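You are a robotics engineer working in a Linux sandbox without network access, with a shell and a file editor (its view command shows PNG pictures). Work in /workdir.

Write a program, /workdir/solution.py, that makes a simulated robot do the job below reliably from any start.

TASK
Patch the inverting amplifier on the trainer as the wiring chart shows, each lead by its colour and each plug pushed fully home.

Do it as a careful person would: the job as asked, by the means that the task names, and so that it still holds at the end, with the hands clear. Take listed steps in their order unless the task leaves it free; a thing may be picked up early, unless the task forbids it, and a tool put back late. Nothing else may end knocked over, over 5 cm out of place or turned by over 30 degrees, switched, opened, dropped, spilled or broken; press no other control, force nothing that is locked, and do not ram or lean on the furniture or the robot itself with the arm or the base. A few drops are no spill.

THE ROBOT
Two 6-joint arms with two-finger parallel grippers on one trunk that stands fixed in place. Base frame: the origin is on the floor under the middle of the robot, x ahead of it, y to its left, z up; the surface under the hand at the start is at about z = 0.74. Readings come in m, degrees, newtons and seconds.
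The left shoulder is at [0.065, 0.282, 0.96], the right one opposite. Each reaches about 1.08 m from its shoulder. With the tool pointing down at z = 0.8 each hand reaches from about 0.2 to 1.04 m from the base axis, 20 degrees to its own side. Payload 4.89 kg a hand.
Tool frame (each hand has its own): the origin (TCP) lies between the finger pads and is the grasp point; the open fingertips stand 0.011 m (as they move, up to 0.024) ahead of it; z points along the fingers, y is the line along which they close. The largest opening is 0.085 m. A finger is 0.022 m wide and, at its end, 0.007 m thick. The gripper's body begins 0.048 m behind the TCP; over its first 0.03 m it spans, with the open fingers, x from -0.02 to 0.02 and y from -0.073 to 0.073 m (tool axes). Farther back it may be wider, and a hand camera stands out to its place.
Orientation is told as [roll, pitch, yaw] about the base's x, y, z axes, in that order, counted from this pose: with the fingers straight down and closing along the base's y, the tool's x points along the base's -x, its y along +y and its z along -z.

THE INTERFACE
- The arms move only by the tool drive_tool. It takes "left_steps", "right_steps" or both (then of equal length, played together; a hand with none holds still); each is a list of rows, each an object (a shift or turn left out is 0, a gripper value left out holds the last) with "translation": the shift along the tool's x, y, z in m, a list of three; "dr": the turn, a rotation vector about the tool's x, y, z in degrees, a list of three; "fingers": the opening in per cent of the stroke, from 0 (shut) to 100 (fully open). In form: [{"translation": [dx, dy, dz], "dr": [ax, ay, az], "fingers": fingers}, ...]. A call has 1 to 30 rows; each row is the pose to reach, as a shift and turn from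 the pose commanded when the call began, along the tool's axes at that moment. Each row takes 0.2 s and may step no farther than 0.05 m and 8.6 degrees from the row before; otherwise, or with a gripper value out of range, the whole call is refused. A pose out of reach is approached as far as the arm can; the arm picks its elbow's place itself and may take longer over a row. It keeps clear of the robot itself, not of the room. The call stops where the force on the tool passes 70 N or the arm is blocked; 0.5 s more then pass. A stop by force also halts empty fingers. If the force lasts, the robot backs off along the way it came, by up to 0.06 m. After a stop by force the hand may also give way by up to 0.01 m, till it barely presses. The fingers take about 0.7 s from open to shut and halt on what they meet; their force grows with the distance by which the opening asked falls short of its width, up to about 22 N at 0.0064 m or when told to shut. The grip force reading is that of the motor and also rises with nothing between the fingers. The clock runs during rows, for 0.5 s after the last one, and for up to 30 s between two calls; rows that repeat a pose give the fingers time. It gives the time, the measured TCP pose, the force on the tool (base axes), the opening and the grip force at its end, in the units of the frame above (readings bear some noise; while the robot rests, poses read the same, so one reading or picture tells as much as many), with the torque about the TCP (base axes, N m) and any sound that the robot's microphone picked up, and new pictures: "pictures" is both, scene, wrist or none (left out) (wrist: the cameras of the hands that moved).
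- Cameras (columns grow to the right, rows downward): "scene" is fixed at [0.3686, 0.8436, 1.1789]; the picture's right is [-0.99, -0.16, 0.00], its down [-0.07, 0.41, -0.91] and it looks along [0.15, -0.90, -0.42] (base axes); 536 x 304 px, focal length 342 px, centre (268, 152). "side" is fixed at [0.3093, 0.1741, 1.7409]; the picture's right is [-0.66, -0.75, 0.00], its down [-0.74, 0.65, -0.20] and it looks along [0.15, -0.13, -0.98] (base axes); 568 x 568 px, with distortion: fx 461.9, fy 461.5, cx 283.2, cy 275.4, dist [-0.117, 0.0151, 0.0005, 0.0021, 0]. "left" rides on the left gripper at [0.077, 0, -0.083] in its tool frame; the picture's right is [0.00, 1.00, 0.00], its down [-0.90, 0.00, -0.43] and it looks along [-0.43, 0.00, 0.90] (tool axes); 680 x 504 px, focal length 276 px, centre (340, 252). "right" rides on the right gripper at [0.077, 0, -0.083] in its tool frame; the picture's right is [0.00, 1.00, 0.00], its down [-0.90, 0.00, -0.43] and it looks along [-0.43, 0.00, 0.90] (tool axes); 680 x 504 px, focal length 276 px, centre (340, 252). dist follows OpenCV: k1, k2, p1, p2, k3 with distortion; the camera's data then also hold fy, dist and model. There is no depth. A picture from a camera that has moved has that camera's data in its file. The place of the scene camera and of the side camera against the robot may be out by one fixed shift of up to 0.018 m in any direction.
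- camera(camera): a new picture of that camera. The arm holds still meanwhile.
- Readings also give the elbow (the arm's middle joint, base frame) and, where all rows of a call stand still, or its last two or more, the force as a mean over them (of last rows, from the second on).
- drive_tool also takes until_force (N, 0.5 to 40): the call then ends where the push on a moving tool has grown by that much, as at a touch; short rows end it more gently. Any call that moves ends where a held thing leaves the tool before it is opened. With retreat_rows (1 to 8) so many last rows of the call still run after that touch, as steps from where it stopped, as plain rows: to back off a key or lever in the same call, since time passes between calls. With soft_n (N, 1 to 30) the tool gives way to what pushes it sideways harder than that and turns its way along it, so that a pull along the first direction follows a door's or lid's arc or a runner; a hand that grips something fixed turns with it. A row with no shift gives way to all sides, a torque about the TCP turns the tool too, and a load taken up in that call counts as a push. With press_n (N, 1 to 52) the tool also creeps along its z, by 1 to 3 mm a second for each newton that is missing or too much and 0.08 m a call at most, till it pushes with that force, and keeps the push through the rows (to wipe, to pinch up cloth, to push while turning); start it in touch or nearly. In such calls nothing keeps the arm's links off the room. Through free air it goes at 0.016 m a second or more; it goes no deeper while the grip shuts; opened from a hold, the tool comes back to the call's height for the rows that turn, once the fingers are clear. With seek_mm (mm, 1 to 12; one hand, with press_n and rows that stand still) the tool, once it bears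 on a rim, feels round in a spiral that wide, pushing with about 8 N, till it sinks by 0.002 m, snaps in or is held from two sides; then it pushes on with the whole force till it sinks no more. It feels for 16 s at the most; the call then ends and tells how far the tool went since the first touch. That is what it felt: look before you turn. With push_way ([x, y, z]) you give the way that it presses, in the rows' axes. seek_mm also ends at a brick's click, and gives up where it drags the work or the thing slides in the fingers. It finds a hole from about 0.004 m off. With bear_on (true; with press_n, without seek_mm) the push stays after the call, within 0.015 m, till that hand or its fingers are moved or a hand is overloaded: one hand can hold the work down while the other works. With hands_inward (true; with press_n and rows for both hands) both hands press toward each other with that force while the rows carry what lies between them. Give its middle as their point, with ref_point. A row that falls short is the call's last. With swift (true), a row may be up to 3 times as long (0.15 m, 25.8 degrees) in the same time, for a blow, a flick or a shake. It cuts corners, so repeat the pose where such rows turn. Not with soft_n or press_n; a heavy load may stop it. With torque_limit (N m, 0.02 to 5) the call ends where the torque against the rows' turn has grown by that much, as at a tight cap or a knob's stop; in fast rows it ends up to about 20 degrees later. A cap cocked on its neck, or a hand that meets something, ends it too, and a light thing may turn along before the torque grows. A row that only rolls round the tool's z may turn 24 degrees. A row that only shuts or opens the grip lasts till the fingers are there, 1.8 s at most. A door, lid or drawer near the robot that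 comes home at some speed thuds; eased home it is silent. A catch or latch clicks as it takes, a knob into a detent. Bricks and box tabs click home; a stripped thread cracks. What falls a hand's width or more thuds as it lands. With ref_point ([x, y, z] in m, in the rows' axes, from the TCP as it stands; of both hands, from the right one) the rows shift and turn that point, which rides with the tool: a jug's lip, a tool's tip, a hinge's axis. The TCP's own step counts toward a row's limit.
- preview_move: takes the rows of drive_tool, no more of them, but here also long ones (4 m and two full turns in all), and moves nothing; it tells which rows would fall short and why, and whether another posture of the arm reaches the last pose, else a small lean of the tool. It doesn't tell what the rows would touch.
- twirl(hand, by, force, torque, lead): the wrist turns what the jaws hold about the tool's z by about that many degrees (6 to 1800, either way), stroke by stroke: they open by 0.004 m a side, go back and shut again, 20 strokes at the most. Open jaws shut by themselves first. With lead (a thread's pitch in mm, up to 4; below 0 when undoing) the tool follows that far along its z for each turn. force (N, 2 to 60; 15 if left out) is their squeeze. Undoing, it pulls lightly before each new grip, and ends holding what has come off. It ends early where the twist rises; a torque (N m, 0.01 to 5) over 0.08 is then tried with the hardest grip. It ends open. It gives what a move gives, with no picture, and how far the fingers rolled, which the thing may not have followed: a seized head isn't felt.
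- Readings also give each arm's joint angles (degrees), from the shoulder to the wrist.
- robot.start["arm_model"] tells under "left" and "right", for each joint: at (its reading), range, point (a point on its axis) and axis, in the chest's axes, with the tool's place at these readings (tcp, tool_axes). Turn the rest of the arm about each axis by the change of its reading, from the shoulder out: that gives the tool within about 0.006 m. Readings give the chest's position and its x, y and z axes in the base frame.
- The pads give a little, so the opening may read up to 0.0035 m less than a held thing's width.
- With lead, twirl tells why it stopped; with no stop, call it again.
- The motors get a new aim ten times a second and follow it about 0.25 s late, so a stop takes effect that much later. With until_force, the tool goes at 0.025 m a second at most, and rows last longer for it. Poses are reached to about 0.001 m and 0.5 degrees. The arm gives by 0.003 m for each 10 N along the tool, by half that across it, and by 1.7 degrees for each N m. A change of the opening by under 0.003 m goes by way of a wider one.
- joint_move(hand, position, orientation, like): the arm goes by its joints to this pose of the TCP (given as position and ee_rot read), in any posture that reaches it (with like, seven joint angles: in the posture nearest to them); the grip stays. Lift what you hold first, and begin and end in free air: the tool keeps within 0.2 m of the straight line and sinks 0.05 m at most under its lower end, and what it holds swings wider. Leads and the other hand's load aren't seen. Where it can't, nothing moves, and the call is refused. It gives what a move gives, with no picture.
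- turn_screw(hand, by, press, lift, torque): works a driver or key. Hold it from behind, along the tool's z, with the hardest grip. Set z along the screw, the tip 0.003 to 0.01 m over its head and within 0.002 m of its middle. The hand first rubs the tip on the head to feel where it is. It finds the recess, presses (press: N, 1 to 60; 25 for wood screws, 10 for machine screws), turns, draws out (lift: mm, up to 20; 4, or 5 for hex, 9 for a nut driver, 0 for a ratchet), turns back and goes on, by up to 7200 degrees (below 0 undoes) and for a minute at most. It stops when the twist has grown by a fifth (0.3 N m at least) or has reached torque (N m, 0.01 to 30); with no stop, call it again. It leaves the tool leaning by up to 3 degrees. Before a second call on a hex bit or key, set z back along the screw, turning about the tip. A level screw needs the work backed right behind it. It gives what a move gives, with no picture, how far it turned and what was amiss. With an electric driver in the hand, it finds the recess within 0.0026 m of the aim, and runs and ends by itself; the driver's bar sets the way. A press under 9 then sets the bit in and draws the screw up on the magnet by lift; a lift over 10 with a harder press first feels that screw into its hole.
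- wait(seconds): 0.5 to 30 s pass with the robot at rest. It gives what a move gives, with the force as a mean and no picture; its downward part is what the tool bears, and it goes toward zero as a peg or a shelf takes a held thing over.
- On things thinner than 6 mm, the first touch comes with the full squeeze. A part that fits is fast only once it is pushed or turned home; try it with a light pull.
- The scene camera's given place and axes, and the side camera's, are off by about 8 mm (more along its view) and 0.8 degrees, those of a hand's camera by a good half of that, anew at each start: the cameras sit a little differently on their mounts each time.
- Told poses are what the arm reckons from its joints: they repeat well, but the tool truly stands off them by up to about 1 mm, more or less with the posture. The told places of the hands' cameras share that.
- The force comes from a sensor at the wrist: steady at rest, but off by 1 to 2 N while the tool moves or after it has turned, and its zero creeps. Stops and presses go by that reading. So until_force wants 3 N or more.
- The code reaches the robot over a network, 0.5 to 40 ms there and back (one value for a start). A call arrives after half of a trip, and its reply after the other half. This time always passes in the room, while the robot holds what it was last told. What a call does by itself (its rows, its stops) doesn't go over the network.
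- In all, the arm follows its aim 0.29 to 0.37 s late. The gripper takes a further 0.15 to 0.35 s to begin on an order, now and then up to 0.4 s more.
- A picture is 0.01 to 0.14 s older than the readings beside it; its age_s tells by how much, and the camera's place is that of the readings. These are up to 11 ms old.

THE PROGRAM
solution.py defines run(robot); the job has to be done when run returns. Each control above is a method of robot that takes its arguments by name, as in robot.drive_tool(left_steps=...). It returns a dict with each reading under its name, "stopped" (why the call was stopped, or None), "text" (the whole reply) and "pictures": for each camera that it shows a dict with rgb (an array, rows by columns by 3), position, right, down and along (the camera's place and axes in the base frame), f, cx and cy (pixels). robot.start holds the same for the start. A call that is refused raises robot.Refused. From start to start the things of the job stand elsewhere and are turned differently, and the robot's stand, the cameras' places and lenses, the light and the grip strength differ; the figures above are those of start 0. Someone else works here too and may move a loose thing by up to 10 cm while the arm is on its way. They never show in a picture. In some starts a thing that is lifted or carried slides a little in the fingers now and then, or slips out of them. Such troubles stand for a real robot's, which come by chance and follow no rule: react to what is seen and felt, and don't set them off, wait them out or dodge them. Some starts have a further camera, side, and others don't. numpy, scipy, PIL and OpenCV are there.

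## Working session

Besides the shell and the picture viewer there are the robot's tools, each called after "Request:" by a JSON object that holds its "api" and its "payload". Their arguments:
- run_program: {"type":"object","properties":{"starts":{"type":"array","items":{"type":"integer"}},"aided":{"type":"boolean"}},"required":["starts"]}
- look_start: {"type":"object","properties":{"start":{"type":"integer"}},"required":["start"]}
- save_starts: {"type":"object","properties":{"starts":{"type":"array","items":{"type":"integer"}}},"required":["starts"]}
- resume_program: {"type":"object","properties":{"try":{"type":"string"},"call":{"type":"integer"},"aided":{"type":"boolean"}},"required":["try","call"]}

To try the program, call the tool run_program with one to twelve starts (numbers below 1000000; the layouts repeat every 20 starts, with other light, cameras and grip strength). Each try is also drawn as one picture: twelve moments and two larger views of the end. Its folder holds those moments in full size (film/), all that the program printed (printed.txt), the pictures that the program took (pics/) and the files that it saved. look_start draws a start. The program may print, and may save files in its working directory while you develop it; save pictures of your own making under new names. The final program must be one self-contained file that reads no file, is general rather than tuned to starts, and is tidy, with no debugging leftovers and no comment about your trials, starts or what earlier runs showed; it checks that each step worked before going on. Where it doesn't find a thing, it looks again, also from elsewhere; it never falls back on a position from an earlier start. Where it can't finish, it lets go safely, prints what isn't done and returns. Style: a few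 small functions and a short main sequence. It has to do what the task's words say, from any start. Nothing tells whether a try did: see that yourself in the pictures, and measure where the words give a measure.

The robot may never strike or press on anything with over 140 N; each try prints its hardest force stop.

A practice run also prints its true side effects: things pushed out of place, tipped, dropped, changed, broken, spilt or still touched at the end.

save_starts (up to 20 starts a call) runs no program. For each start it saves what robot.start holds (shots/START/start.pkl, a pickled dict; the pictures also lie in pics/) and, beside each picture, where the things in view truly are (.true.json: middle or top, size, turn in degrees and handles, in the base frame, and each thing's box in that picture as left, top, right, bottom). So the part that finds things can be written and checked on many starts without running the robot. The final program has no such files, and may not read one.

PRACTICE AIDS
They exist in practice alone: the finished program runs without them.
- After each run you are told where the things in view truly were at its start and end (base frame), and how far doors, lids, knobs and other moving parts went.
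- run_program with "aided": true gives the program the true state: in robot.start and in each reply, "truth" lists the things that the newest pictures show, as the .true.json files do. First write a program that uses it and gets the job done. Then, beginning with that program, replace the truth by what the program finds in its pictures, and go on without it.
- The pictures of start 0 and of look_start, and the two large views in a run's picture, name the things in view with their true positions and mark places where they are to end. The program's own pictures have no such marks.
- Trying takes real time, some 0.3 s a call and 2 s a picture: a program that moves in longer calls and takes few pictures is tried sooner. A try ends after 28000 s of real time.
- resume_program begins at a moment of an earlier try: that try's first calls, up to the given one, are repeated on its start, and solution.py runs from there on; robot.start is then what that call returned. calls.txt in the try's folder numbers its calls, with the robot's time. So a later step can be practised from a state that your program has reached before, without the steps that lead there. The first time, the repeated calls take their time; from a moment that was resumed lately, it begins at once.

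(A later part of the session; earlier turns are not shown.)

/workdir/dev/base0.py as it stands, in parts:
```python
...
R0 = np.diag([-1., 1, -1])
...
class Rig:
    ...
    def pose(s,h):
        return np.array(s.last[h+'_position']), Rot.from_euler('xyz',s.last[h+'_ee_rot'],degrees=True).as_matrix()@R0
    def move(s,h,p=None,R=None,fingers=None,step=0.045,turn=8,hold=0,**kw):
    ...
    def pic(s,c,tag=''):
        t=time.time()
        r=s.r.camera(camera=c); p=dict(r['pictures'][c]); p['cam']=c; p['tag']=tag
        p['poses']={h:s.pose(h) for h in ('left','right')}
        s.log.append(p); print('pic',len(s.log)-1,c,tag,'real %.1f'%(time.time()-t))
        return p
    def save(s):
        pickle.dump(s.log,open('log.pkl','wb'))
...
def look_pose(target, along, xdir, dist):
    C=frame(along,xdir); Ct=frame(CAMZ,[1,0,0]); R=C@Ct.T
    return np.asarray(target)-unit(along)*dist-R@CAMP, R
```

Request:
{"api": "run_program", "payload": {"starts": [0]}}

```text
start 0: the program ran to its end; ended at 13 s after 14 calls; force stops 0; side effects: none; picture: runs/002_start0/film.png
truly, at the start (base frame, m): red patch lead middle [0.659, -0.286, 0.742]; red patch plug middle [0.651, -0.183, 0.745], turned 87.0 degrees; red patch plug middle [0.691, -0.188, 0.745], turned 85.0 degrees; blue patch lead middle [0.471, 0.384, 0.742]; blue patch plug middle [0.463, 0.282, 0.745], turned 107.0 degrees; blue patch plug middle [0.503, 0.286, 0.745], turned 92.0 degrees; black patch lead middle [0.564, 0.396, 0.742]; black patch plug middle [0.544, 0.295, 0.745], turned 79.0 degrees; black patch plug middle [0.584, 0.295, 0.745], turned 98.0 degrees; yellow patch lead middle [0.38, 0.401, 0.742]; yellow patch plug middle [0.385, 0.298, 0.745], turned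 113.0 degrees; yellow patch plug middle [0.424, 0.308, 0.745], turned 98.0 degrees; green patch lead middle [0.536, -0.281, 0.742]; green patch plug middle [0.495, -0.187, 0.745], turned 93.0 degrees; green patch plug middle [0.534, -0.178, 0.745], turned 110.0 degrees; orange patch lead middle [0.63, 0.384, 0.742]
truly, at the end (base frame, m): red patch lead middle [0.659, -0.286, 0.742]; red patch plug middle [0.651, -0.183, 0.745], turned 87.0 degrees; red patch plug middle [0.691, -0.188, 0.745], turned 85.0 degrees; blue patch lead middle [0.471, 0.384, 0.742]; blue patch plug middle [0.463, 0.282, 0.745], turned 107.0 degrees; blue patch plug middle [0.503, 0.286, 0.745], turned 92.0 degrees; black patch lead middle [0.564, 0.396, 0.742]; black patch plug middle [0.544, 0.295, 0.745], turned 79.0 degrees; black patch plug middle [0.584, 0.295, 0.745], turned 98.0 degrees; yellow patch lead middle [0.38, 0.401, 0.742]; yellow patch plug middle [0.385, 0.298, 0.745], turned 113.0 degrees; yellow patch plug middle [0.424, 0.308, 0.745], turned 98.0 degrees; green patch lead middle [0.536, -0.281, 0.742]; green patch plug middle [0.495, -0.187, 0.745], turned 93.0 degrees; green patch plug middle [0.534, -0.178, 0.745], turned 110.0 degrees; orange patch lead middle [0.63, 0.384, 0.742]
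/workdir/runs/002_start0 ['.link', 'solution.py', 'printed.txt', 'pics']
left move [0.5  0.08 0.95] err [ 0.  -0.8 -0.3] F [0.3, -0.5, 0.3] w 0.0851 stop None t 2.2 real 0.9 J [23.8, 12.6, 0.0, 105.2, 117.8, 90.0, 23.9]
pic 0 left panel real 0.7
clock: 2.2
left_position: [0.5, 0.0792, 0.9497]
left_ee_rot: [0.0, 0.0, 0.1]
left_force: [0.3, -0.5, 0.3]
left_wrist_torque: [0.07, 0.03, 0.0]
left_grip_width: 0.0851
left_grasp_force: 0.0
left_joint angles: [23.8, 12.6, 0.0, 105.2, 117.8, 90.0, 23.9]
left_elbow: [0.142, 0.3761, 1.375]
right_position: [0.6274, -0.3038, 1.0008]
right_ee_rot: [0.0, 0.1, 0.0]
right_force: [0.3, -0.1, -0.3]
right_wrist_torque: [0.02, 0.02, -0.01]
right_grip_width: 0.0851
right_grasp_force: 0.0
right_joint angles: [-1.8, 12.8, 0.0, 96.8, 109.5, 90.0, -1.8]
right_elbow: [0.1541, -0.416, 1.374]
left joints allow a turn about the tool's z of: [190.0, -150.0]
chest position: [0.0002, 0.0, 0.9601]
chest axes: [[1.0, 0.0, -0.0001], [0.0, 1.0, 0.0], [0.0001, 0.0, 1.0]]
['stopped', 'text', 'clock', 'left_position', 'left_ee_rot', 'left_force', 'left_wrist_torque', 'left_grip_width', 'left_grasp_force', 'left_joint angles', 'left_elbow', 'right_position', 'right_ee_rot', 'right_force', 'right_wrist_torque', 'right_grip_width', 'right_grasp_force', 'right_joint angles', 'right_elbow', "left joints allow a turn about the tool's z of", 'chest position', 'chest axes', 'pictures']
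left move [0.52 0.08 0.83] err [0.1 0.2 0.8] F [-0.6, -0.2, -0.2] w 0.0851 stop None t 3.5 real 0.5 J [22.9, 24.5, 0.0, 109.9, 134.3, 89.9, 22.9]
pic 1 left panel close real 0.5
left move [0.48 0.29 0.86] err [ 0.1  0.6 -0.8] F [-0.1, -0.3, -0.2] w 0.0851 stop None t 5.3 real 0.8 J [-0.7, 6.1, 0.0, 129.8, 136.1, 89.8, -1.0]
left move [0.48 0.29 0.77] err [ 0.3 -0.1  0.6] F [-0.3, 0.1, -0.2] w 0.0851 stop None t 6.3 real 0.5 J [-0.5, 19.2, 0.0, 133.5, 152.6, 90.0, -0.6]
pic 2 left plug close real 0.5
left move [0.48 0.29 0.9 ] err [-0.1  0.1 -0.6] F [0.2, 0.0, -0.6] w 0.0851 stop None t 7.5 real 0.5 J [-0.5, 1.5, 0.0, 126.9, 128.4, 90.0, -0.5]
left move [0.5  0.1  0.98] err [-0.4 -1.1 -0.6] F [0.0, 0.1, -0.2] w 0.0099 stop None t 9.2 real 0.6 J [22.1, 9.5, 0.0, 104.2, 113.4, 90.5, 22.2]
right move [ 0.48   -0.065   1.0539] err [-0.2 -0.4  0.1] F [6.4, 1.2, 5.3] w 0.0851 stop None t 13.2 real 1.5 J [-2.6, 32.5, 0.0, 101.7, -30.7, 8.6, -74.7]
pic 3 right gripper real 1.0
pic 4 left shut real 0.4
pic 5 scene  real 0.2
pic 6 side  real 0.6
```

```bash
cd /workdir; ls -a runs/002_start0 runs/002_start0/*/; cat runs/002_start0/calls.txt | cut -c1-200; cat > dev/mont.py <<'EOF'
import sys, pickle, cv2, numpy as np
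def mont(ims, out, cols=3, w=None):
    H=max(i.shape[0] for i in ims); W=max(i.shape[1] for i in ims)
    rows=(len(ims)+cols-1)//cols
    M=np.zeros((rows*H,cols*W,3),np.uint8)
    for k,i in enumerate(ims): M[k//cols*H:k//cols*H+i.shape[0],k%cols*W:k%cols*W+i.shape[1]]=i
    if w: M=cv2.resize(M,(w,int(M.shape[0]*w/M.shape[1])),interpolation=cv2.INTER_AREA)
    cv2.imwrite(out,M[:,:,::-1])
if __name__=='__main__':
    L=pickle.load(open(sys.argv[1]+'/log.pkl','rb'))
    idx=[int(a) for a in sys.argv[3:]] or range(len(L))
    ims=[]
    for i in idx:
        im=np.ascontiguousarray(L[i]['rgb']).copy(); cv2.putText(im,f"{i} {L[i]['cam']} {L[i]['tag']}",(5,15),0,0.5,(0,255,255),1); ims.append(im)
    mont(ims,'v/m.png',int(sys.argv[2]))
EOF
python dev/mont.py runs/002_start0 3 0 1 2 3 4 6
```

```text
runs/002_start0:
.
..
calls.txt
film
film.png
log.pkl
pics
printed.txt
solution.py

runs/002_start0/film/:
.
..
00_0s.png
01_0s.png
02_5s.png
03_5s.png
04_5s.png
05_13s.png
06_13s.png
07_13s.png
08_13s.png
09_13s.png
10_13s.png
11_13s.png

runs/002_start0/pics/:
.
..
000_left.json
000_left.png
000_right.json
000_right.png
000_scene.json
000_scene.png
000_side.json
000_side.png
002_left.json
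002_left.png
004_left.json
004_left.png
008_left.json
008_left.png
013_right.json
013_right.png
014_left.json
014_left.png
015_scene.json
015_scene.png
016_side.json
016_side.png
1 2.2 s drive_tool
2 2.3 s camera
3 3.5 s drive_tool
4 3.5 s camera
5 5.3 s drive_tool
6 6.3 s drive_tool
7 6.3 s camera
8 7.5 s drive_tool
9 9.2 s drive_tool
10 13.2 s drive_tool
11 13.2 s camera
12 13.2 s camera
13 13.2 s camera
14 13.2 s camera
```

View /workdir/v/m.png

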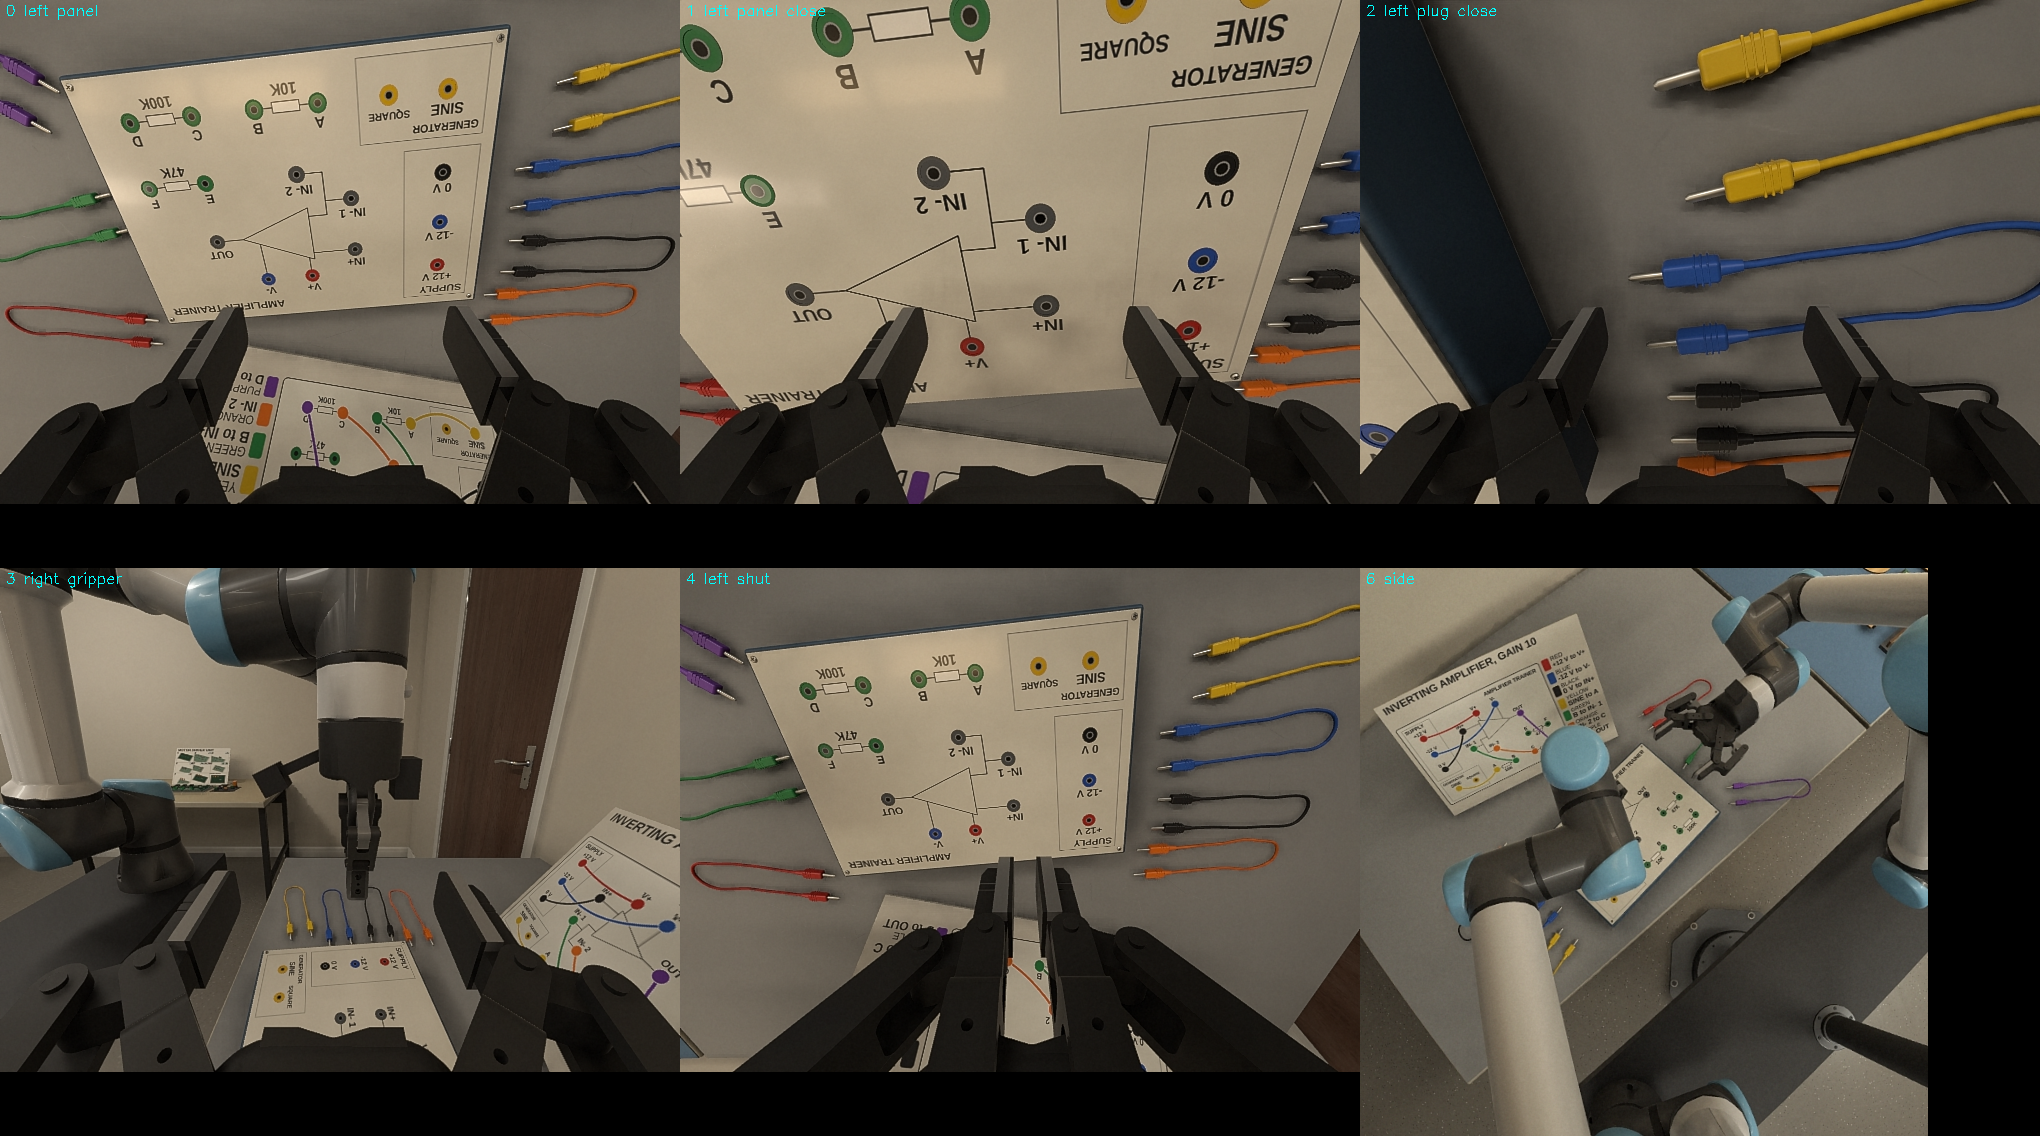

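```bash
cd /workdir; cat > dev/m1.py <<'EOF'
import pickle, numpy as np, cv2
L=pickle.load(open('runs/002_start0/log.pkl','rb'))
def ray(p,uv):
    d=p['along']+p['right']*(uv[0]-p['cx'])/p['f']+p['down']*(uv[1]-p['cy'])/p['f']; return d/np.linalg.norm(d)
def tri(obs):
    A=np.zeros((3,3));b=np.zeros(3)
    for p,uv in obs:
        d=ray(p,uv);M=np.eye(3)-np.outer(d,d);A+=M;b+=M@p['position']
    return np.linalg.solve(A,b)
print(tri([(L[0],(296,174)),(L[1],(253,172))]),tri([(L[0],(443,172)),(L[1],(541,167))]),tri([(L[0],(217,242)),(L[1],(120,294))]))
def rect(p,c,ex,ey,w,h,res):
    u,v=np.meshgrid((np.arange(w)-w/2)*res,(np.arange(h)-h/2)*res)
    P=np.array(c)+u[...,None]*np.array(ex)+v[...,None]*np.array(ey)-p['position']
    z=P@p['along']
    return cv2.remap(p['rgb'],(p['cx']-.5+p['f']*(P@p['right'])/z).astype('f4'),(p['cy']-.5+p['f']*(P@p['down'])/z).astype('f4'),cv2.INTER_CUBIC)
a=rect(L[2],[0.405,0.30,0.745],[0,1,0],[1,0,0],900,800,0.0001)
for i in range(0,900,100): cv2.line(a,(i,0),(i,15),(0,255,255))
b=rect(L[3],[0.5,0.099,1.06],[1,0,0],[0,0,-1],900,800,0.00030)
p=L[3]['poses']['left'][0]
for k in range(-3,22):
    y=int(400-(p[2]+k*0.01-1.06)/0.0003); cv2.line(b,(440,y),(460,y),(0,255,255) if k%5 else (255,0,0))
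for k in range(-12,12):
    x=int(450+(p[0]+k*0.01-0.5)/0.0003); cv2.line(b,(x,380),(x,400),(0,255,255) if k%5 else (255,0,0))
cv2.imwrite('v/m.png',np.hstack([a,(255*(b/255)**0.6).astype('u1')])[:,:,::-1])
EOF
python dev/m1.py
```

```text
[0.46418557 0.04064688 0.78705767] [0.46192781 0.16727385 0.78923202] [ 0.52831921 -0.03994842  0.78801578]
```

View /workdir/v/m.png

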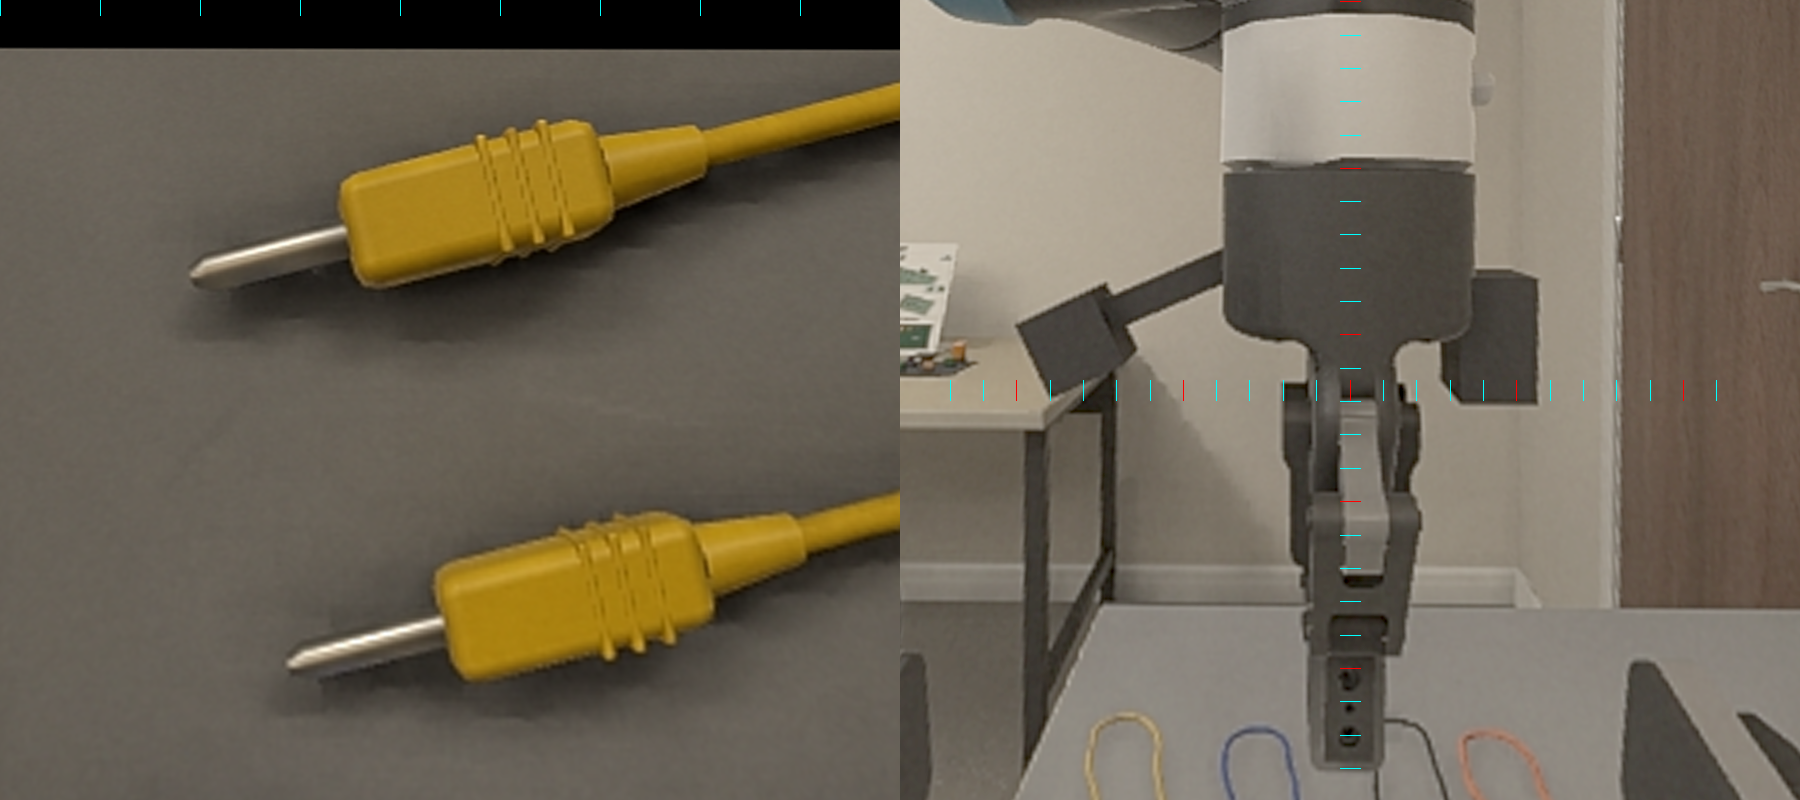

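```bash
cd /workdir; cat > dev/e2.py <<'EOF'
def run(robot):
    g=Rig(robot)
    c=np.array([0.49,0.05,0.788])
    for h,sg in (('left',1),('right',-1)):
        home=g.pose(h)
        for along,xd,dist,off in [([0.43,0,-0.9],[-1,0,0],0.27,[0,0]),([0,0,-1],[-1,0,0],0.22,[0,0]),([0,0,-1],[-1,0,0],0.17,[0,0.05]),([0,0,-1],[-1,0,0],0.17,[0,-0.05]),
                              ([0,0,-1],[-1,-sg,0],0.22,[0,0]),([0,0,-1],[0,-sg,0],0.24,[0,0]),([0,-0.5*sg,-1],[0,-sg,0],0.22,[0,0]),([0,0.4*sg,-1],[0,-sg,0],0.24,[0,0]),
                              ([0.3,0,-1],[-1,0,0],0.33,[0,0]),([0.3,-0.3*sg,-1],[-1,sg,0],0.24,[0,0]),([0,-0.7*sg,-1],[0,sg,0],0.24,[0,0])]:
            p,R=look_pose(c+np.r_[off,0],along,xd,dist)
            g.move(h,p,R,fingers=100,hold=2); g.pic(h)
        g.move(h,[0.5,sg*0.4,1.05],R0)
    g.save()
EOF
cat dev/base0.py dev/e2.py > solution.py
```

```text
(no output)
```

Request:
{"api": "run_program", "payload": {"starts": [0,20,2,6]}}

```text
start 0: the program ran to its end; ended at 55 s after 46 calls; force stops 0; side effects: none; picture: runs/003_start0/film.png
truly, at the start (base frame, m): red patch lead middle [0.659, -0.286, 0.742]; red patch plug middle [0.651, -0.183, 0.745], turned 87.0 degrees; red patch plug middle [0.691, -0.188, 0.745], turned 85.0 degrees; blue patch lead middle [0.471, 0.384, 0.742]; blue patch plug middle [0.463, 0.282, 0.745], turned 107.0 degrees; blue patch plug middle [0.503, 0.286, 0.745], turned 92.0 degrees; black patch lead middle [0.564, 0.396, 0.742]; black patch plug middle [0.544, 0.295, 0.745], turned 79.0 degrees; black patch plug middle [0.584, 0.295, 0.745], turned 98.0 degrees; yellow patch lead middle [0.38, 0.401, 0.742]; yellow patch plug middle [0.385, 0.298, 0.745], turned 113.0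 degrees; yellow patch plug middle [0.424, 0.308, 0.745], turned 98.0 degrees; green patch lead middle [0.536, -0.281, 0.742]; green patch plug middle [0.495, -0.187, 0.745], turned 93.0 degrees; green patch plug middle [0.534, -0.178, 0.745], turned 110.0 degrees; orange patch lead middle [0.63, 0.384, 0.742]
truly, at the end (base frame, m): red patch lead middle [0.659, -0.286, 0.742]; red patch plug middle [0.651, -0.183, 0.745], turned 87.0 degrees; red patch plug middle [0.691, -0.188, 0.745], turned 85.0 degrees; blue patch lead middle [0.471, 0.384, 0.742]; blue patch plug middle [0.463, 0.282, 0.745], turned 107.0 degrees; blue patch plug middle [0.503, 0.286, 0.745], turned 92.0 degrees; black patch lead middle [0.564, 0.396, 0.742]; black patch plug middle [0.544, 0.295, 0.745], turned 79.0 degrees; black patch plug middle [0.584, 0.295, 0.745], turned 98.0 degrees; yellow patch lead middle [0.38, 0.401, 0.742]; yellow patch plug middle [0.385, 0.298, 0.745], turned 113.0 degrees; yellow patch plug middle [0.424, 0.308, 0.745], turned 98.0 degrees; green patch lead middle [0.536, -0.281, 0.742]; green patch plug middle [0.495, -0.187, 0.745], turned 93.0 degrees; green patch plug middle [0.534, -0.178, 0.745], turned 110.0 degrees; orange patch lead middle [0.63, 0.384, 0.742]
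J [26.8, 14.3, 0.0, 107.0, 119.4, 90.9, -18.0]
pic 9 left  real 0.5
left move [0.49   0.0978 0.9157] err [-0.2  0.1  0.5] F [1.1, 0.6, -5.6] w 0.0851 stop None t 24.5 real 0.8 J [18.1, 10.5, 0.0, 115.1, 128.7, 80.9, -71.5]
pic 10 left  real 0.5
left move [0.5  0.4  1.05] err [ 0.6  0.6 -0.8] F [0.1, -0.4, -0.3] w 0.0851 stop None t 27.5 real 1.1 J [-15.3, -8.3, 0.0, 111.4, 102.9, 89.7, -15.5]
right move [0.4509 0.05   0.9489] err [ 0.   0.2 -0.5] F [0.2, -0.3, -0.4] w 0.0851 stop None t 30.4 real 1.2 J [37.6, 19.7, 0.0, 95.9, 115.5, 90.0, 37.6]
pic 11 right  real 0.6
right move [0.5241 0.05   0.9   ] err [-0.1 -0.1  0.4] F [1.8, -1.1, 1.1] w 0.0851 stop None t 32.2 real 0.7 J [29.2, 38.2, 0.0, 72.1, 88.2, 78.1, 26.7]
pic 12 right  real 0.5
right move [0.5241 0.1    0.85  ] err [0.  0.2 0.4] F [1.7, -1.4, 1.4] w 0.0851 stop None t 33.7 real 0.5 J [32.4, 45.6, 0.0, 67.1, 90.9, 76.6, 30.2]
pic 13 right  real 0.6
right move [0.5241 0.     0.85  ] err [ 0.4 -0.7 -0.2] F [1.7, -0.6, 1.0] w 0.0851 stop None t 35.4 real 0.7 J [25.5, 37.6, 0.0, 81.3, 95.5, 79.4, 23.2]
pic 14 right  real 0.5
right move [0.5141 0.0259 0.9   ] err [-0.3  0.7  0.4] F [1.6, 2.4, 1.9] w 0.0851 stop None t 37.6 real 0.8 J [23.3, 27.4, 0.0, 93.5, 111.2, 66.4, 66.4]
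pic 15 right  real 0.6
right move [0.49   0.0159 0.92  ] err [ 0.3 -0.  -0.1] F [1.5, 5.8, 2.8] w 0.0851 stop None t 39.8 real 0.8 J [23.4, 17.0, 0.0, 111.8, 139.2, 66.9, 115.5]
pic 16 right  real 0.6
right move [ 0.49   -0.0306  0.873 ] err [ 0.5 -0.5 -0.7] F [3.1, 4.4, 4.4] w 0.0851 stop None t 41.7 real 0.7 J [8.3, 23.8, 0.0, 128.2, 162.9, 38.8, 103.5]
pic 17 right  real 0.5
right move [0.49   0.0674 0.9232] err [-0.5  0.4  0.1] F [-0.7, 6.4, 2.0] w 0.0851 stop None t 44.2 real 0.9 J [35.6, 25.0, 0.0, 93.0, 119.7, 87.1, 125.5]
pic 18 right  real 0.5
right move [0.4588 0.05   1.0104] err [ 0.2 -0.6  0.2] F [1.0, -0.4, 0.1] w 0.0851 stop None t 47.6 real 1.2 J [35.0, 20.1, 0.0, 84.2, 97.4, 84.9, 34.7]
pic 19 right  real 0.6
right move [0.4757 0.0357 0.9228] err [-0.2  0.2 -0.1] F [0.8, -4.1, -0.9] w 0.0851 stop None t 49.9 real 0.9 J [35.3, 23.0, 0.0, 94.6, 115.0, 90.5, -9.6]
pic 20 right  real 0.5
right move [0.49   0.0022 0.9157] err [-0.2  0.2 -0.4] F [0.9, -6.7, -2.5] w 0.0851 stop None t 52.1 real 0.8 J [28.2, 18.2, 0.0, 105.7, 128.7, 81.6, -61.5]
pic 21 right  real 0.6
right move [ 0.5  -0.4   1.05] err [ 0.5 -1.   0.4] F [0.0, -0.2, -0.4] w 0.0851 stop None t 55.2 real 1.1 J [-15.2, -8.2, 0.0, 111.1, 102.6, 89.9, -15.3]

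start 20: the program ran to its end; ended at 55 s after 46 calls; force stops 0; side effects: none; picture: runs/003_start20/film.png
truly, at the start (base frame, m): red patch lead middle [0.659, -0.286, 0.742]; red patch plug middle [0.651, -0.183, 0.745], turned 87.0 degrees; red patch plug middle [0.691, -0.188, 0.745], turned 85.0 degrees; blue patch lead middle [0.471, 0.384, 0.742]; blue patch plug middle [0.463, 0.282, 0.745], turned 107.0 degrees; blue patch plug middle [0.503, 0.286, 0.745], turned 92.0 degrees; black patch lead middle [0.564, 0.396, 0.742]; black patch plug middle [0.544, 0.295, 0.745], turned 79.0 degrees; black patch plug middle [0.584, 0.295, 0.745], turned 98.0 degrees; yellow patch lead middle [0.38, 0.401, 0.742]; yellow patch plug middle [0.385, 0.298, 0.745], turned 113.0 degrees; yellow patch plug middle [0.424, 0.308, 0.745], turned 98.0 degrees; green patch lead middle [0.536, -0.281, 0.742]; green patch plug middle [0.495, -0.187, 0.745], turned 93.0 degrees; green patch plug middle [0.534, -0.178, 0.745], turned 110.0 degrees; orange patch lead middle [0.63, 0.384, 0.742]
truly, at the end (base frame, m): red patch lead middle [0.659, -0.286, 0.742]; red patch plug middle [0.651, -0.183, 0.745], turned 87.0 degrees; red patch plug middle [0.691, -0.188, 0.745], turned 85.0 degrees; blue patch lead middle [0.471, 0.384, 0.742]; blue patch plug middle [0.463, 0.282, 0.745], turned 107.0 degrees; blue patch plug middle [0.503, 0.286, 0.745], turned 92.0 degrees; black patch lead middle [0.564, 0.396, 0.742]; black patch plug middle [0.544, 0.295, 0.745], turned 79.0 degrees; black patch plug middle [0.584, 0.295, 0.745], turned 98.0 degrees; yellow patch lead middle [0.38, 0.401, 0.742]; yellow patch plug middle [0.385, 0.298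, 0.745], turned 113.0 degrees; yellow patch plug middle [0.424, 0.308, 0.745], turned 98.0 degrees; green patch lead middle [0.536, -0.281, 0.742]; green patch plug middle [0.495, -0.187, 0.745], turned 93.0 degrees; green patch plug middle [0.534, -0.178, 0.745], turned 110.0 degrees; orange patch lead middle [0.63, 0.384, 0.742]
.4, 0.0, 106.8, 118.9, 90.6, -18.1]
pic 9 left  real 0.6
left move [0.49   0.0978 0.9157] err [-0.1  0.3 -0.3] F [0.7, -0.5, -1.6] w 0.0851 stop None t 24.5 real 0.8 J [18.1, 10.6, 0.0, 115.1, 128.8, 80.9, -71.9]
pic 10 left  real 0.6
left move [0.5  0.4  1.05] err [ 0.  -0.5 -0.1] F [-0.2, -0.3, 0.0] w 0.0851 stop None t 27.6 real 1.2 J [-15.1, -8.5, 0.0, 111.6, 103.2, 89.8, -15.2]
right move [0.4509 0.05   0.9489] err [-0.5  0.1 -0.4] F [-0.6, -1.2, -0.1] w 0.0851 stop None t 29.9 real 1.0 J [37.6, 19.6, 0.0, 96.0, 115.6, 89.9, 37.5]
pic 11 right  real 0.5
right move [0.5241 0.05   0.9   ] err [ 0.1 -0.1  0.5] F [-0.6, -0.6, 1.2] w 0.0851 stop None t 31.8 real 0.7 J [29.2, 38.6, 0.0, 71.5, 87.5, 78.1, 26.7]
pic 12 right  real 0.5
right move [0.5241 0.1    0.85  ] err [ 0.1  0.1 -0.2] F [-0.1, -0.4, 1.1] w 0.0851 stop None t 33.3 real 0.6 J [32.4, 45.4, 0.0, 67.6, 91.6, 76.7, 30.1]
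pic 13 right  real 0.6
right move [0.5241 0.     0.85  ] err [ 0.6 -0.3  0.6] F [-0.3, -0.2, 0.9] w 0.0851 stop None t 34.9 real 0.6 J [25.5, 37.5, 0.0, 81.3, 95.5, 79.4, 23.3]
pic 14 right  real 0.5
right move [0.5141 0.0259 0.9   ] err [ 0.1 -0.1 -0.7] F [7.9, -2.0, 1.2] w 0.0851 stop None t 37.2 real 0.9 J [23.2, 27.6, 0.0, 93.4, 111.0, 66.3, 65.9]
pic 15 right  real 0.6
right move [0.49   0.0159 0.92  ] err [-0.1  0.1  1.1] F [14.7, -2.2, 1.3] w 0.0851 stop None t 39.5 real 0.8 J [23.5, 16.9, 0.0, 111.8, 139.0, 67.0, 115.8]
pic 16 right  real 0.6
right move [ 0.49   -0.0306  0.873 ] err [ 0.1  0.2 -0.6] F [14.2, -2.4, 3.6] w 0.0851 stop None t 41.4 real 0.7 J [8.4, 23.9, 0.0, 128.3, 163.2, 38.8, 103.7]
pic 17 right  real 0.5
right move [0.49   0.0674 0.9232] err [-0.1 -0.1 -0.5] F [14.5, -2.3, 1.0] w 0.0851 stop None t 43.9 real 0.9 J [35.6, 25.0, 0.0, 93.0, 119.8, 87.1, 125.7]
pic 18 right  real 0.5
right move [0.4588 0.05   1.0104] err [-0.6  0.4  0.2] F [-0.4, -1.2, 0.2] w 0.0851 stop None t 47.3 real 1.2 J [35.3, 20.1, 0.0, 84.2, 97.5, 85.2, 34.7]
pic 19 right  real 0.6
right move [0.4757 0.0357 0.9228] err [-0.1 -0.2  0.3] F [-8.1, 1.0, 0.3] w 0.0851 stop None t 49.6 real 0.8 J [35.2, 22.9, 0.0, 94.9, 115.4, 90.4, -9.9]
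pic 20 right  real 0.7
right move [0.49   0.0022 0.9157] err [-0.2 -0.1 -0.3] F [-14.6, 1.9, 0.5] w 0.0851 stop None t 51.9 real 0.8 J [28.1, 18.3, 0.0, 105.4, 128.2, 81.6, -61.3]
pic 21 right  real 0.6
right move [ 0.5  -0.4   1.05] err [0.  0.2 0. ] F [0.0, -0.5, -0.4] w 0.0851 stop None t 55.0 real 1.1 J [-15.0, -8.4, 0.0, 111.4, 103.0, 90.0, -15.1]

start 2: the program ran to its end; ended at 57 s after 46 calls; force stops 0; side effects: none; picture: runs/003_start2/film.png
truly, at the start (base frame, m): red patch lead middle [0.555, -0.341, 0.742]; red patch plug middle [0.531, -0.241, 0.745], turned 96.0 degrees; red patch plug middle [0.571, -0.239, 0.745], turned 95.0 degrees; blue patch lead middle [0.436, 0.41, 0.742]; blue patch plug middle [0.416, 0.309, 0.745], turned 100.0 degrees; blue patch plug middle [0.456, 0.309, 0.745], turned 85.0 degrees; black patch lead middle [0.507, 0.374, 0.742]; black patch plug middle [0.496, 0.272, 0.745], turned 84.0 degrees; black patch plug middle [0.536, 0.275, 0.745], turned 103.0 degrees; yellow patch lead middle [0.287, 0.401, 0.742]; yellow patch plug middle [0.323, 0.304, 0.745], turned 138.0 degrees; yellow patch plug middle [0.357, 0.325, 0.745], turned 130.0 degrees; green patch lead middle [0.468, -0.321, 0.742]; green patch plug middle [0.441, -0.221, 0.745], turned 85.0 degrees; green patch plug middle [0.481, -0.219, 0.745], turned 101.0 degrees; orange patch lead middle [0.566, 0.407, 0.742]
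truly, at the end (base frame, m): red patch lead middle [0.555, -0.341, 0.742]; red patch plug middle [0.531, -0.241, 0.745], turned 96.0 degrees; red patch plug middle [0.571, -0.239, 0.745], turned 95.0 degrees; blue patch lead middle [0.436, 0.41, 0.742]; blue patch plug middle [0.416, 0.309, 0.745], turned 100.0 degrees; blue patch plug middle [0.456, 0.309, 0.745], turned 85.0 degrees; black patch lead middle [0.507, 0.374, 0.742]; black patch plug middle [0.496, 0.272, 0.745], turned 84.0 degrees; black patch plug middle [0.536, 0.275, 0.745], turned 103.0 degrees; yellow patch lead middle [0.287, 0.401, 0.742]; yellow patch plug middle [0.323, 0.304, 0.745], turned 138.0 degrees; yellow patch plug middle [0.357, 0.325, 0.745], turned 130.0 degrees; green patch lead middle [0.468, -0.321, 0.742]; green patch plug middle [0.441, -0.221, 0.745], turned 85.0 degrees; green patch plug middle [0.481, -0.219, 0.745], turned 101.0 degrees; orange patch lead middle [0.566, 0.407, 0.742]
 0.8 J [26.8, 14.4, 0.0, 106.7, 118.8, 90.8, -17.9]
pic 9 left  real 0.6
left move [0.49   0.0978 0.9157] err [ 0.6 -0.4 -0.3] F [-1.4, 3.7, 0.9] w 0.0852 stop None t 25.3 real 0.8 J [18.0, 10.7, 0.0, 115.1, 128.8, 80.6, -71.8]
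pic 10 left  real 0.6
left move [0.5  0.4  1.05] err [-0.7 -0.1 -0.4] F [-0.4, 0.2, -0.3] w 0.0852 stop None t 28.5 real 1.1 J [-15.0, -8.4, 0.0, 111.4, 102.9, 90.1, -15.0]
right move [0.4509 0.05   0.9489] err [-0.7 -0.4 -0.2] F [-0.1, -0.1, 0.2] w 0.0852 stop None t 31.0 real 1.0 J [37.6, 19.5, 0.0, 96.2, 115.8, 90.0, 37.7]
pic 11 right  real 0.6
right move [0.5241 0.05   0.9   ] err [ 0.7 -0.1  0.6] F [0.3, 0.9, -0.5] w 0.0852 stop None t 33.0 real 0.7 J [29.1, 38.5, 0.0, 71.6, 87.7, 78.0, 26.6]
pic 12 right  real 0.5
right move [0.5241 0.1    0.85  ] err [-0.6 -0.1 -0.4] F [0.0, 0.2, -0.5] w 0.0852 stop None t 34.5 real 0.6 J [32.5, 45.5, 0.0, 67.3, 91.1, 76.7, 29.9]
pic 13 right  real 0.7
right move [0.5241 0.     0.85  ] err [0.3 0.2 0.2] F [0.0, 1.1, -0.6] w 0.0852 stop None t 36.3 real 0.7 J [25.6, 37.4, 0.0, 81.5, 95.8, 79.4, 23.3]
pic 14 right  real 0.5
right move [0.5141 0.0259 0.9   ] err [-0.5  0.2  0.3] F [0.7, 0.5, 0.7] w 0.0852 stop None t 38.6 real 0.8 J [23.2, 27.4, 0.0, 93.6, 111.2, 66.4, 66.3]
pic 15 right  real 0.5
right move [0.49   0.0159 0.92  ] err [0.5 0.3 0.4] F [1.2, 0.5, 2.0] w 0.0852 stop None t 41.0 real 1.0 J [23.6, 17.0, 0.0, 111.7, 139.3, 67.2, 115.8]
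pic 16 right  real 0.6
right move [ 0.49   -0.0306  0.873 ] err [ 0.4  0.3 -0.9] F [1.3, 1.6, 2.4] w 0.0852 stop None t 43.0 real 0.7 J [8.4, 23.8, 0.0, 127.9, 162.1, 38.7, 103.5]
pic 17 right  real 0.5
right move [0.49   0.0674 0.9232] err [-0.4 -0.5 -0. ] F [0.8, -0.1, 1.2] w 0.0852 stop None t 45.5 real 0.9 J [35.5, 24.6, 0.0, 93.6, 120.7, 87.0, 125.6]
pic 18 right  real 0.5
right move [0.4588 0.05   1.0104] err [0.1 0.2 1. ] F [0.0, 0.3, -0.7] w 0.0852 stop None t 49.1 real 1.2 J [35.2, 20.4, 0.0, 83.6, 96.7, 85.2, 34.6]
pic 19 right  real 0.6
right move [0.4757 0.0357 0.9228] err [ 0.5  0.3 -0.2] F [-0.3, -0.1, -0.9] w 0.0852 stop None t 51.5 real 1.0 J [35.3, 23.0, 0.0, 94.8, 115.4, 90.5, -9.8]
pic 20 right  real 0.6
right move [0.49   0.0022 0.9157] err [-0.7  0.  -0.3] F [-0.9, 0.1, -1.1] w 0.0852 stop None t 53.9 real 0.9 J [28.0, 18.2, 0.0, 105.5, 128.2, 81.3, -61.5]
pic 21 right  real 0.5
right move [ 0.5  -0.4   1.05] err [-0.9 -0.3  0.7] F [-0.1, 0.0, -0.4] w 0.0852 stop None t 57.0 real 1.1 J [-15.2, -8.9, 0.0, 111.8, 103.4, 89.9, -15.1]

start 6: the program ran to its end; ended at 55 s after 46 calls; force stops 0; side effects: none; picture: runs/003_start6/film.png
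truly, at the start (base frame, m): red patch lead middle [0.711, -0.217, 0.742]; red patch plug middle [0.694, -0.115, 0.745], turned 92.0 degrees; red patch plug middle [0.734, -0.116, 0.745], turned 91.0 degrees; blue patch lead middle [0.511, 0.467, 0.742]; blue patch plug middle [0.495, 0.366, 0.745], turned 103.0 degrees; blue patch plug middle [0.535, 0.367, 0.745], turned 88.0 degrees; black patch lead middle [0.606, 0.445, 0.742]; black patch plug middle [0.596, 0.343, 0.745], turned 85.0 degrees; black patch plug middle [0.636, 0.347, 0.745], turned 104.0 degrees; yellow patch lead middle [0.426, 0.493, 0.742]; yellow patch plug middle [0.413, 0.391, 0.745], turned 103.0 degrees; yellow patch plug middle [0.453, 0.394, 0.745], turned 88.0 degrees; green patch lead middle [0.591, -0.227, 0.742]; green patch plug middle [0.542, -0.137, 0.745], turned 98.0 degrees; green patch plug middle [0.581, -0.125, 0.745], turned 114.0 degrees; orange patch lead middle [0.66, 0.526, 0.742]
truly, at the end (base frame, m): red patch lead middle [0.711, -0.217, 0.742]; red patch plug middle [0.694, -0.115, 0.745], turned 92.0 degrees; red patch plug middle [0.734, -0.116, 0.745], turned 91.0 degrees; blue patch lead middle [0.511, 0.467, 0.742]; blue patch plug middle [0.495, 0.366, 0.745], turned 103.0 degrees; blue patch plug middle [0.535, 0.367, 0.745], turned 88.0 degrees; black patch lead middle [0.606, 0.445, 0.742]; black patch plug middle [0.596, 0.343, 0.745], turned 85.0 degrees; black patch plug middle [0.636, 0.347, 0.745], turned 104.0 degrees; yellow patch lead middle [0.426, 0.493, 0.742]; yellow patch plug middle [0.413, 0.391, 0.745], turned 103.0 degrees; yellow patch plug middle [0.453, 0.394, 0.745], turned 88.0 degrees; green patch lead middle [0.591,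 -0.227, 0.742]; green patch plug middle [0.542, -0.137, 0.745], turned 98.0 degrees; green patch plug middle [0.581, -0.125, 0.745], turned 114.0 degrees; orange patch lead middle [0.66, 0.526, 0.742]
J [26.8, 14.5, 0.0, 106.5, 118.5, 91.0, -18.0]
pic 9 left  real 0.6
left move [0.49   0.0978 0.9157] err [ 0.3 -0.9  0.2] F [-1.0, 1.7, -3.8] w 0.0852 stop None t 24.6 real 0.9 J [18.2, 10.6, 0.0, 115.1, 128.8, 80.8, -71.7]
pic 10 left  real 0.5
left move [0.5  0.4  1.05] err [ 0.   1.4 -0.7] F [0.7, 0.9, -0.3] w 0.0852 stop None t 27.6 real 1.2 J [-15.5, -8.4, 0.0, 111.6, 103.1, 89.7, -15.3]
right move [0.4509 0.05   0.9489] err [0.1 0.2 0.2] F [0.1, -0.6, -0.6] w 0.0852 stop None t 30.1 real 1.0 J [37.6, 19.7, 0.0, 95.9, 115.5, 90.0, 37.6]
pic 11 right  real 0.5
right move [0.5241 0.05   0.9   ] err [-0.1 -0.5 -0.2] F [-0.7, 1.5, -0.1] w 0.0852 stop None t 32.0 real 0.7 J [29.2, 38.4, 0.0, 71.9, 87.9, 78.1, 26.6]
pic 12 right  real 0.5
right move [0.5241 0.1    0.85  ] err [0.2 0.5 0.1] F [-1.3, 0.7, -0.3] w 0.0852 stop None t 33.5 real 0.6 J [32.5, 45.6, 0.0, 67.1, 91.1, 76.7, 30.3]
pic 13 right  real 0.5
right move [0.5241 0.     0.85  ] err [ 0.2  0.  -0.2] F [-1.0, 1.9, -0.3] w 0.0852 stop None t 35.1 real 0.7 J [25.5, 37.6, 0.0, 81.3, 95.5, 79.2, 23.0]
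pic 14 right  real 0.5
right move [0.5141 0.0259 0.9   ] err [-0.3 -0.2  0.1] F [1.4, -0.2, -2.0] w 0.0852 stop None t 37.4 real 1.0 J [23.3, 27.4, 0.0, 93.5, 111.2, 66.6, 66.0]
pic 15 right  real 0.6
right move [0.49   0.0159 0.92  ] err [0.1 0.3 0.6] F [2.0, -1.6, -2.4] w 0.0852 stop None t 39.7 real 0.9 J [23.5, 16.9, 0.0, 111.9, 139.5, 67.1, 116.0]
pic 16 right  real 0.6
right move [ 0.49   -0.0306  0.873 ] err [ 0.6 -0.  -0.5] F [1.2, -0.6, -1.7] w 0.0852 stop None t 41.6 real 0.7 J [8.3, 23.8, 0.0, 127.9, 161.9, 38.7, 103.1]
pic 17 right  real 0.5
right move [0.49   0.0674 0.9232] err [-1.1  0.3  0.1] F [2.5, -2.2, -2.7] w 0.0852 stop None t 44.1 real 0.9 J [35.8, 24.9, 0.0, 93.1, 120.0, 87.4, 125.8]
pic 18 right  real 0.5
right move [0.4588 0.05   1.0104] err [ 0.9 -0.7 -0.7] F [0.6, 0.4, -1.5] w 0.0852 stop None t 47.6 real 1.2 J [35.0, 20.3, 0.0, 84.1, 97.3, 84.9, 34.8]
pic 19 right  real 0.6
right move [0.4757 0.0357 0.9228] err [-0.3  0.2  0.2] F [-1.1, 1.5, 0.8] w 0.0852 stop None t 49.9 real 0.8 J [35.3, 23.0, 0.0, 94.7, 115.2, 90.5, -10.0]
pic 20 right  real 0.5
right move [0.49   0.0022 0.9157] err [0.2 0.5 0.2] F [-1.6, 1.4, 2.0] w 0.0852 stop None t 52.1 real 0.8 J [28.2, 18.3, 0.0, 105.5, 128.5, 81.5, -61.2]
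pic 21 right  real 0.6
right move [ 0.5  -0.4   1.05] err [ 1.  -0.4 -0.9] F [-0.2, 0.4, -1.0] w 0.0852 stop None t 55.2 real 1.1 J [-15.3, -8.2, 0.0, 111.3, 102.8, 89.6, -15.5]
```

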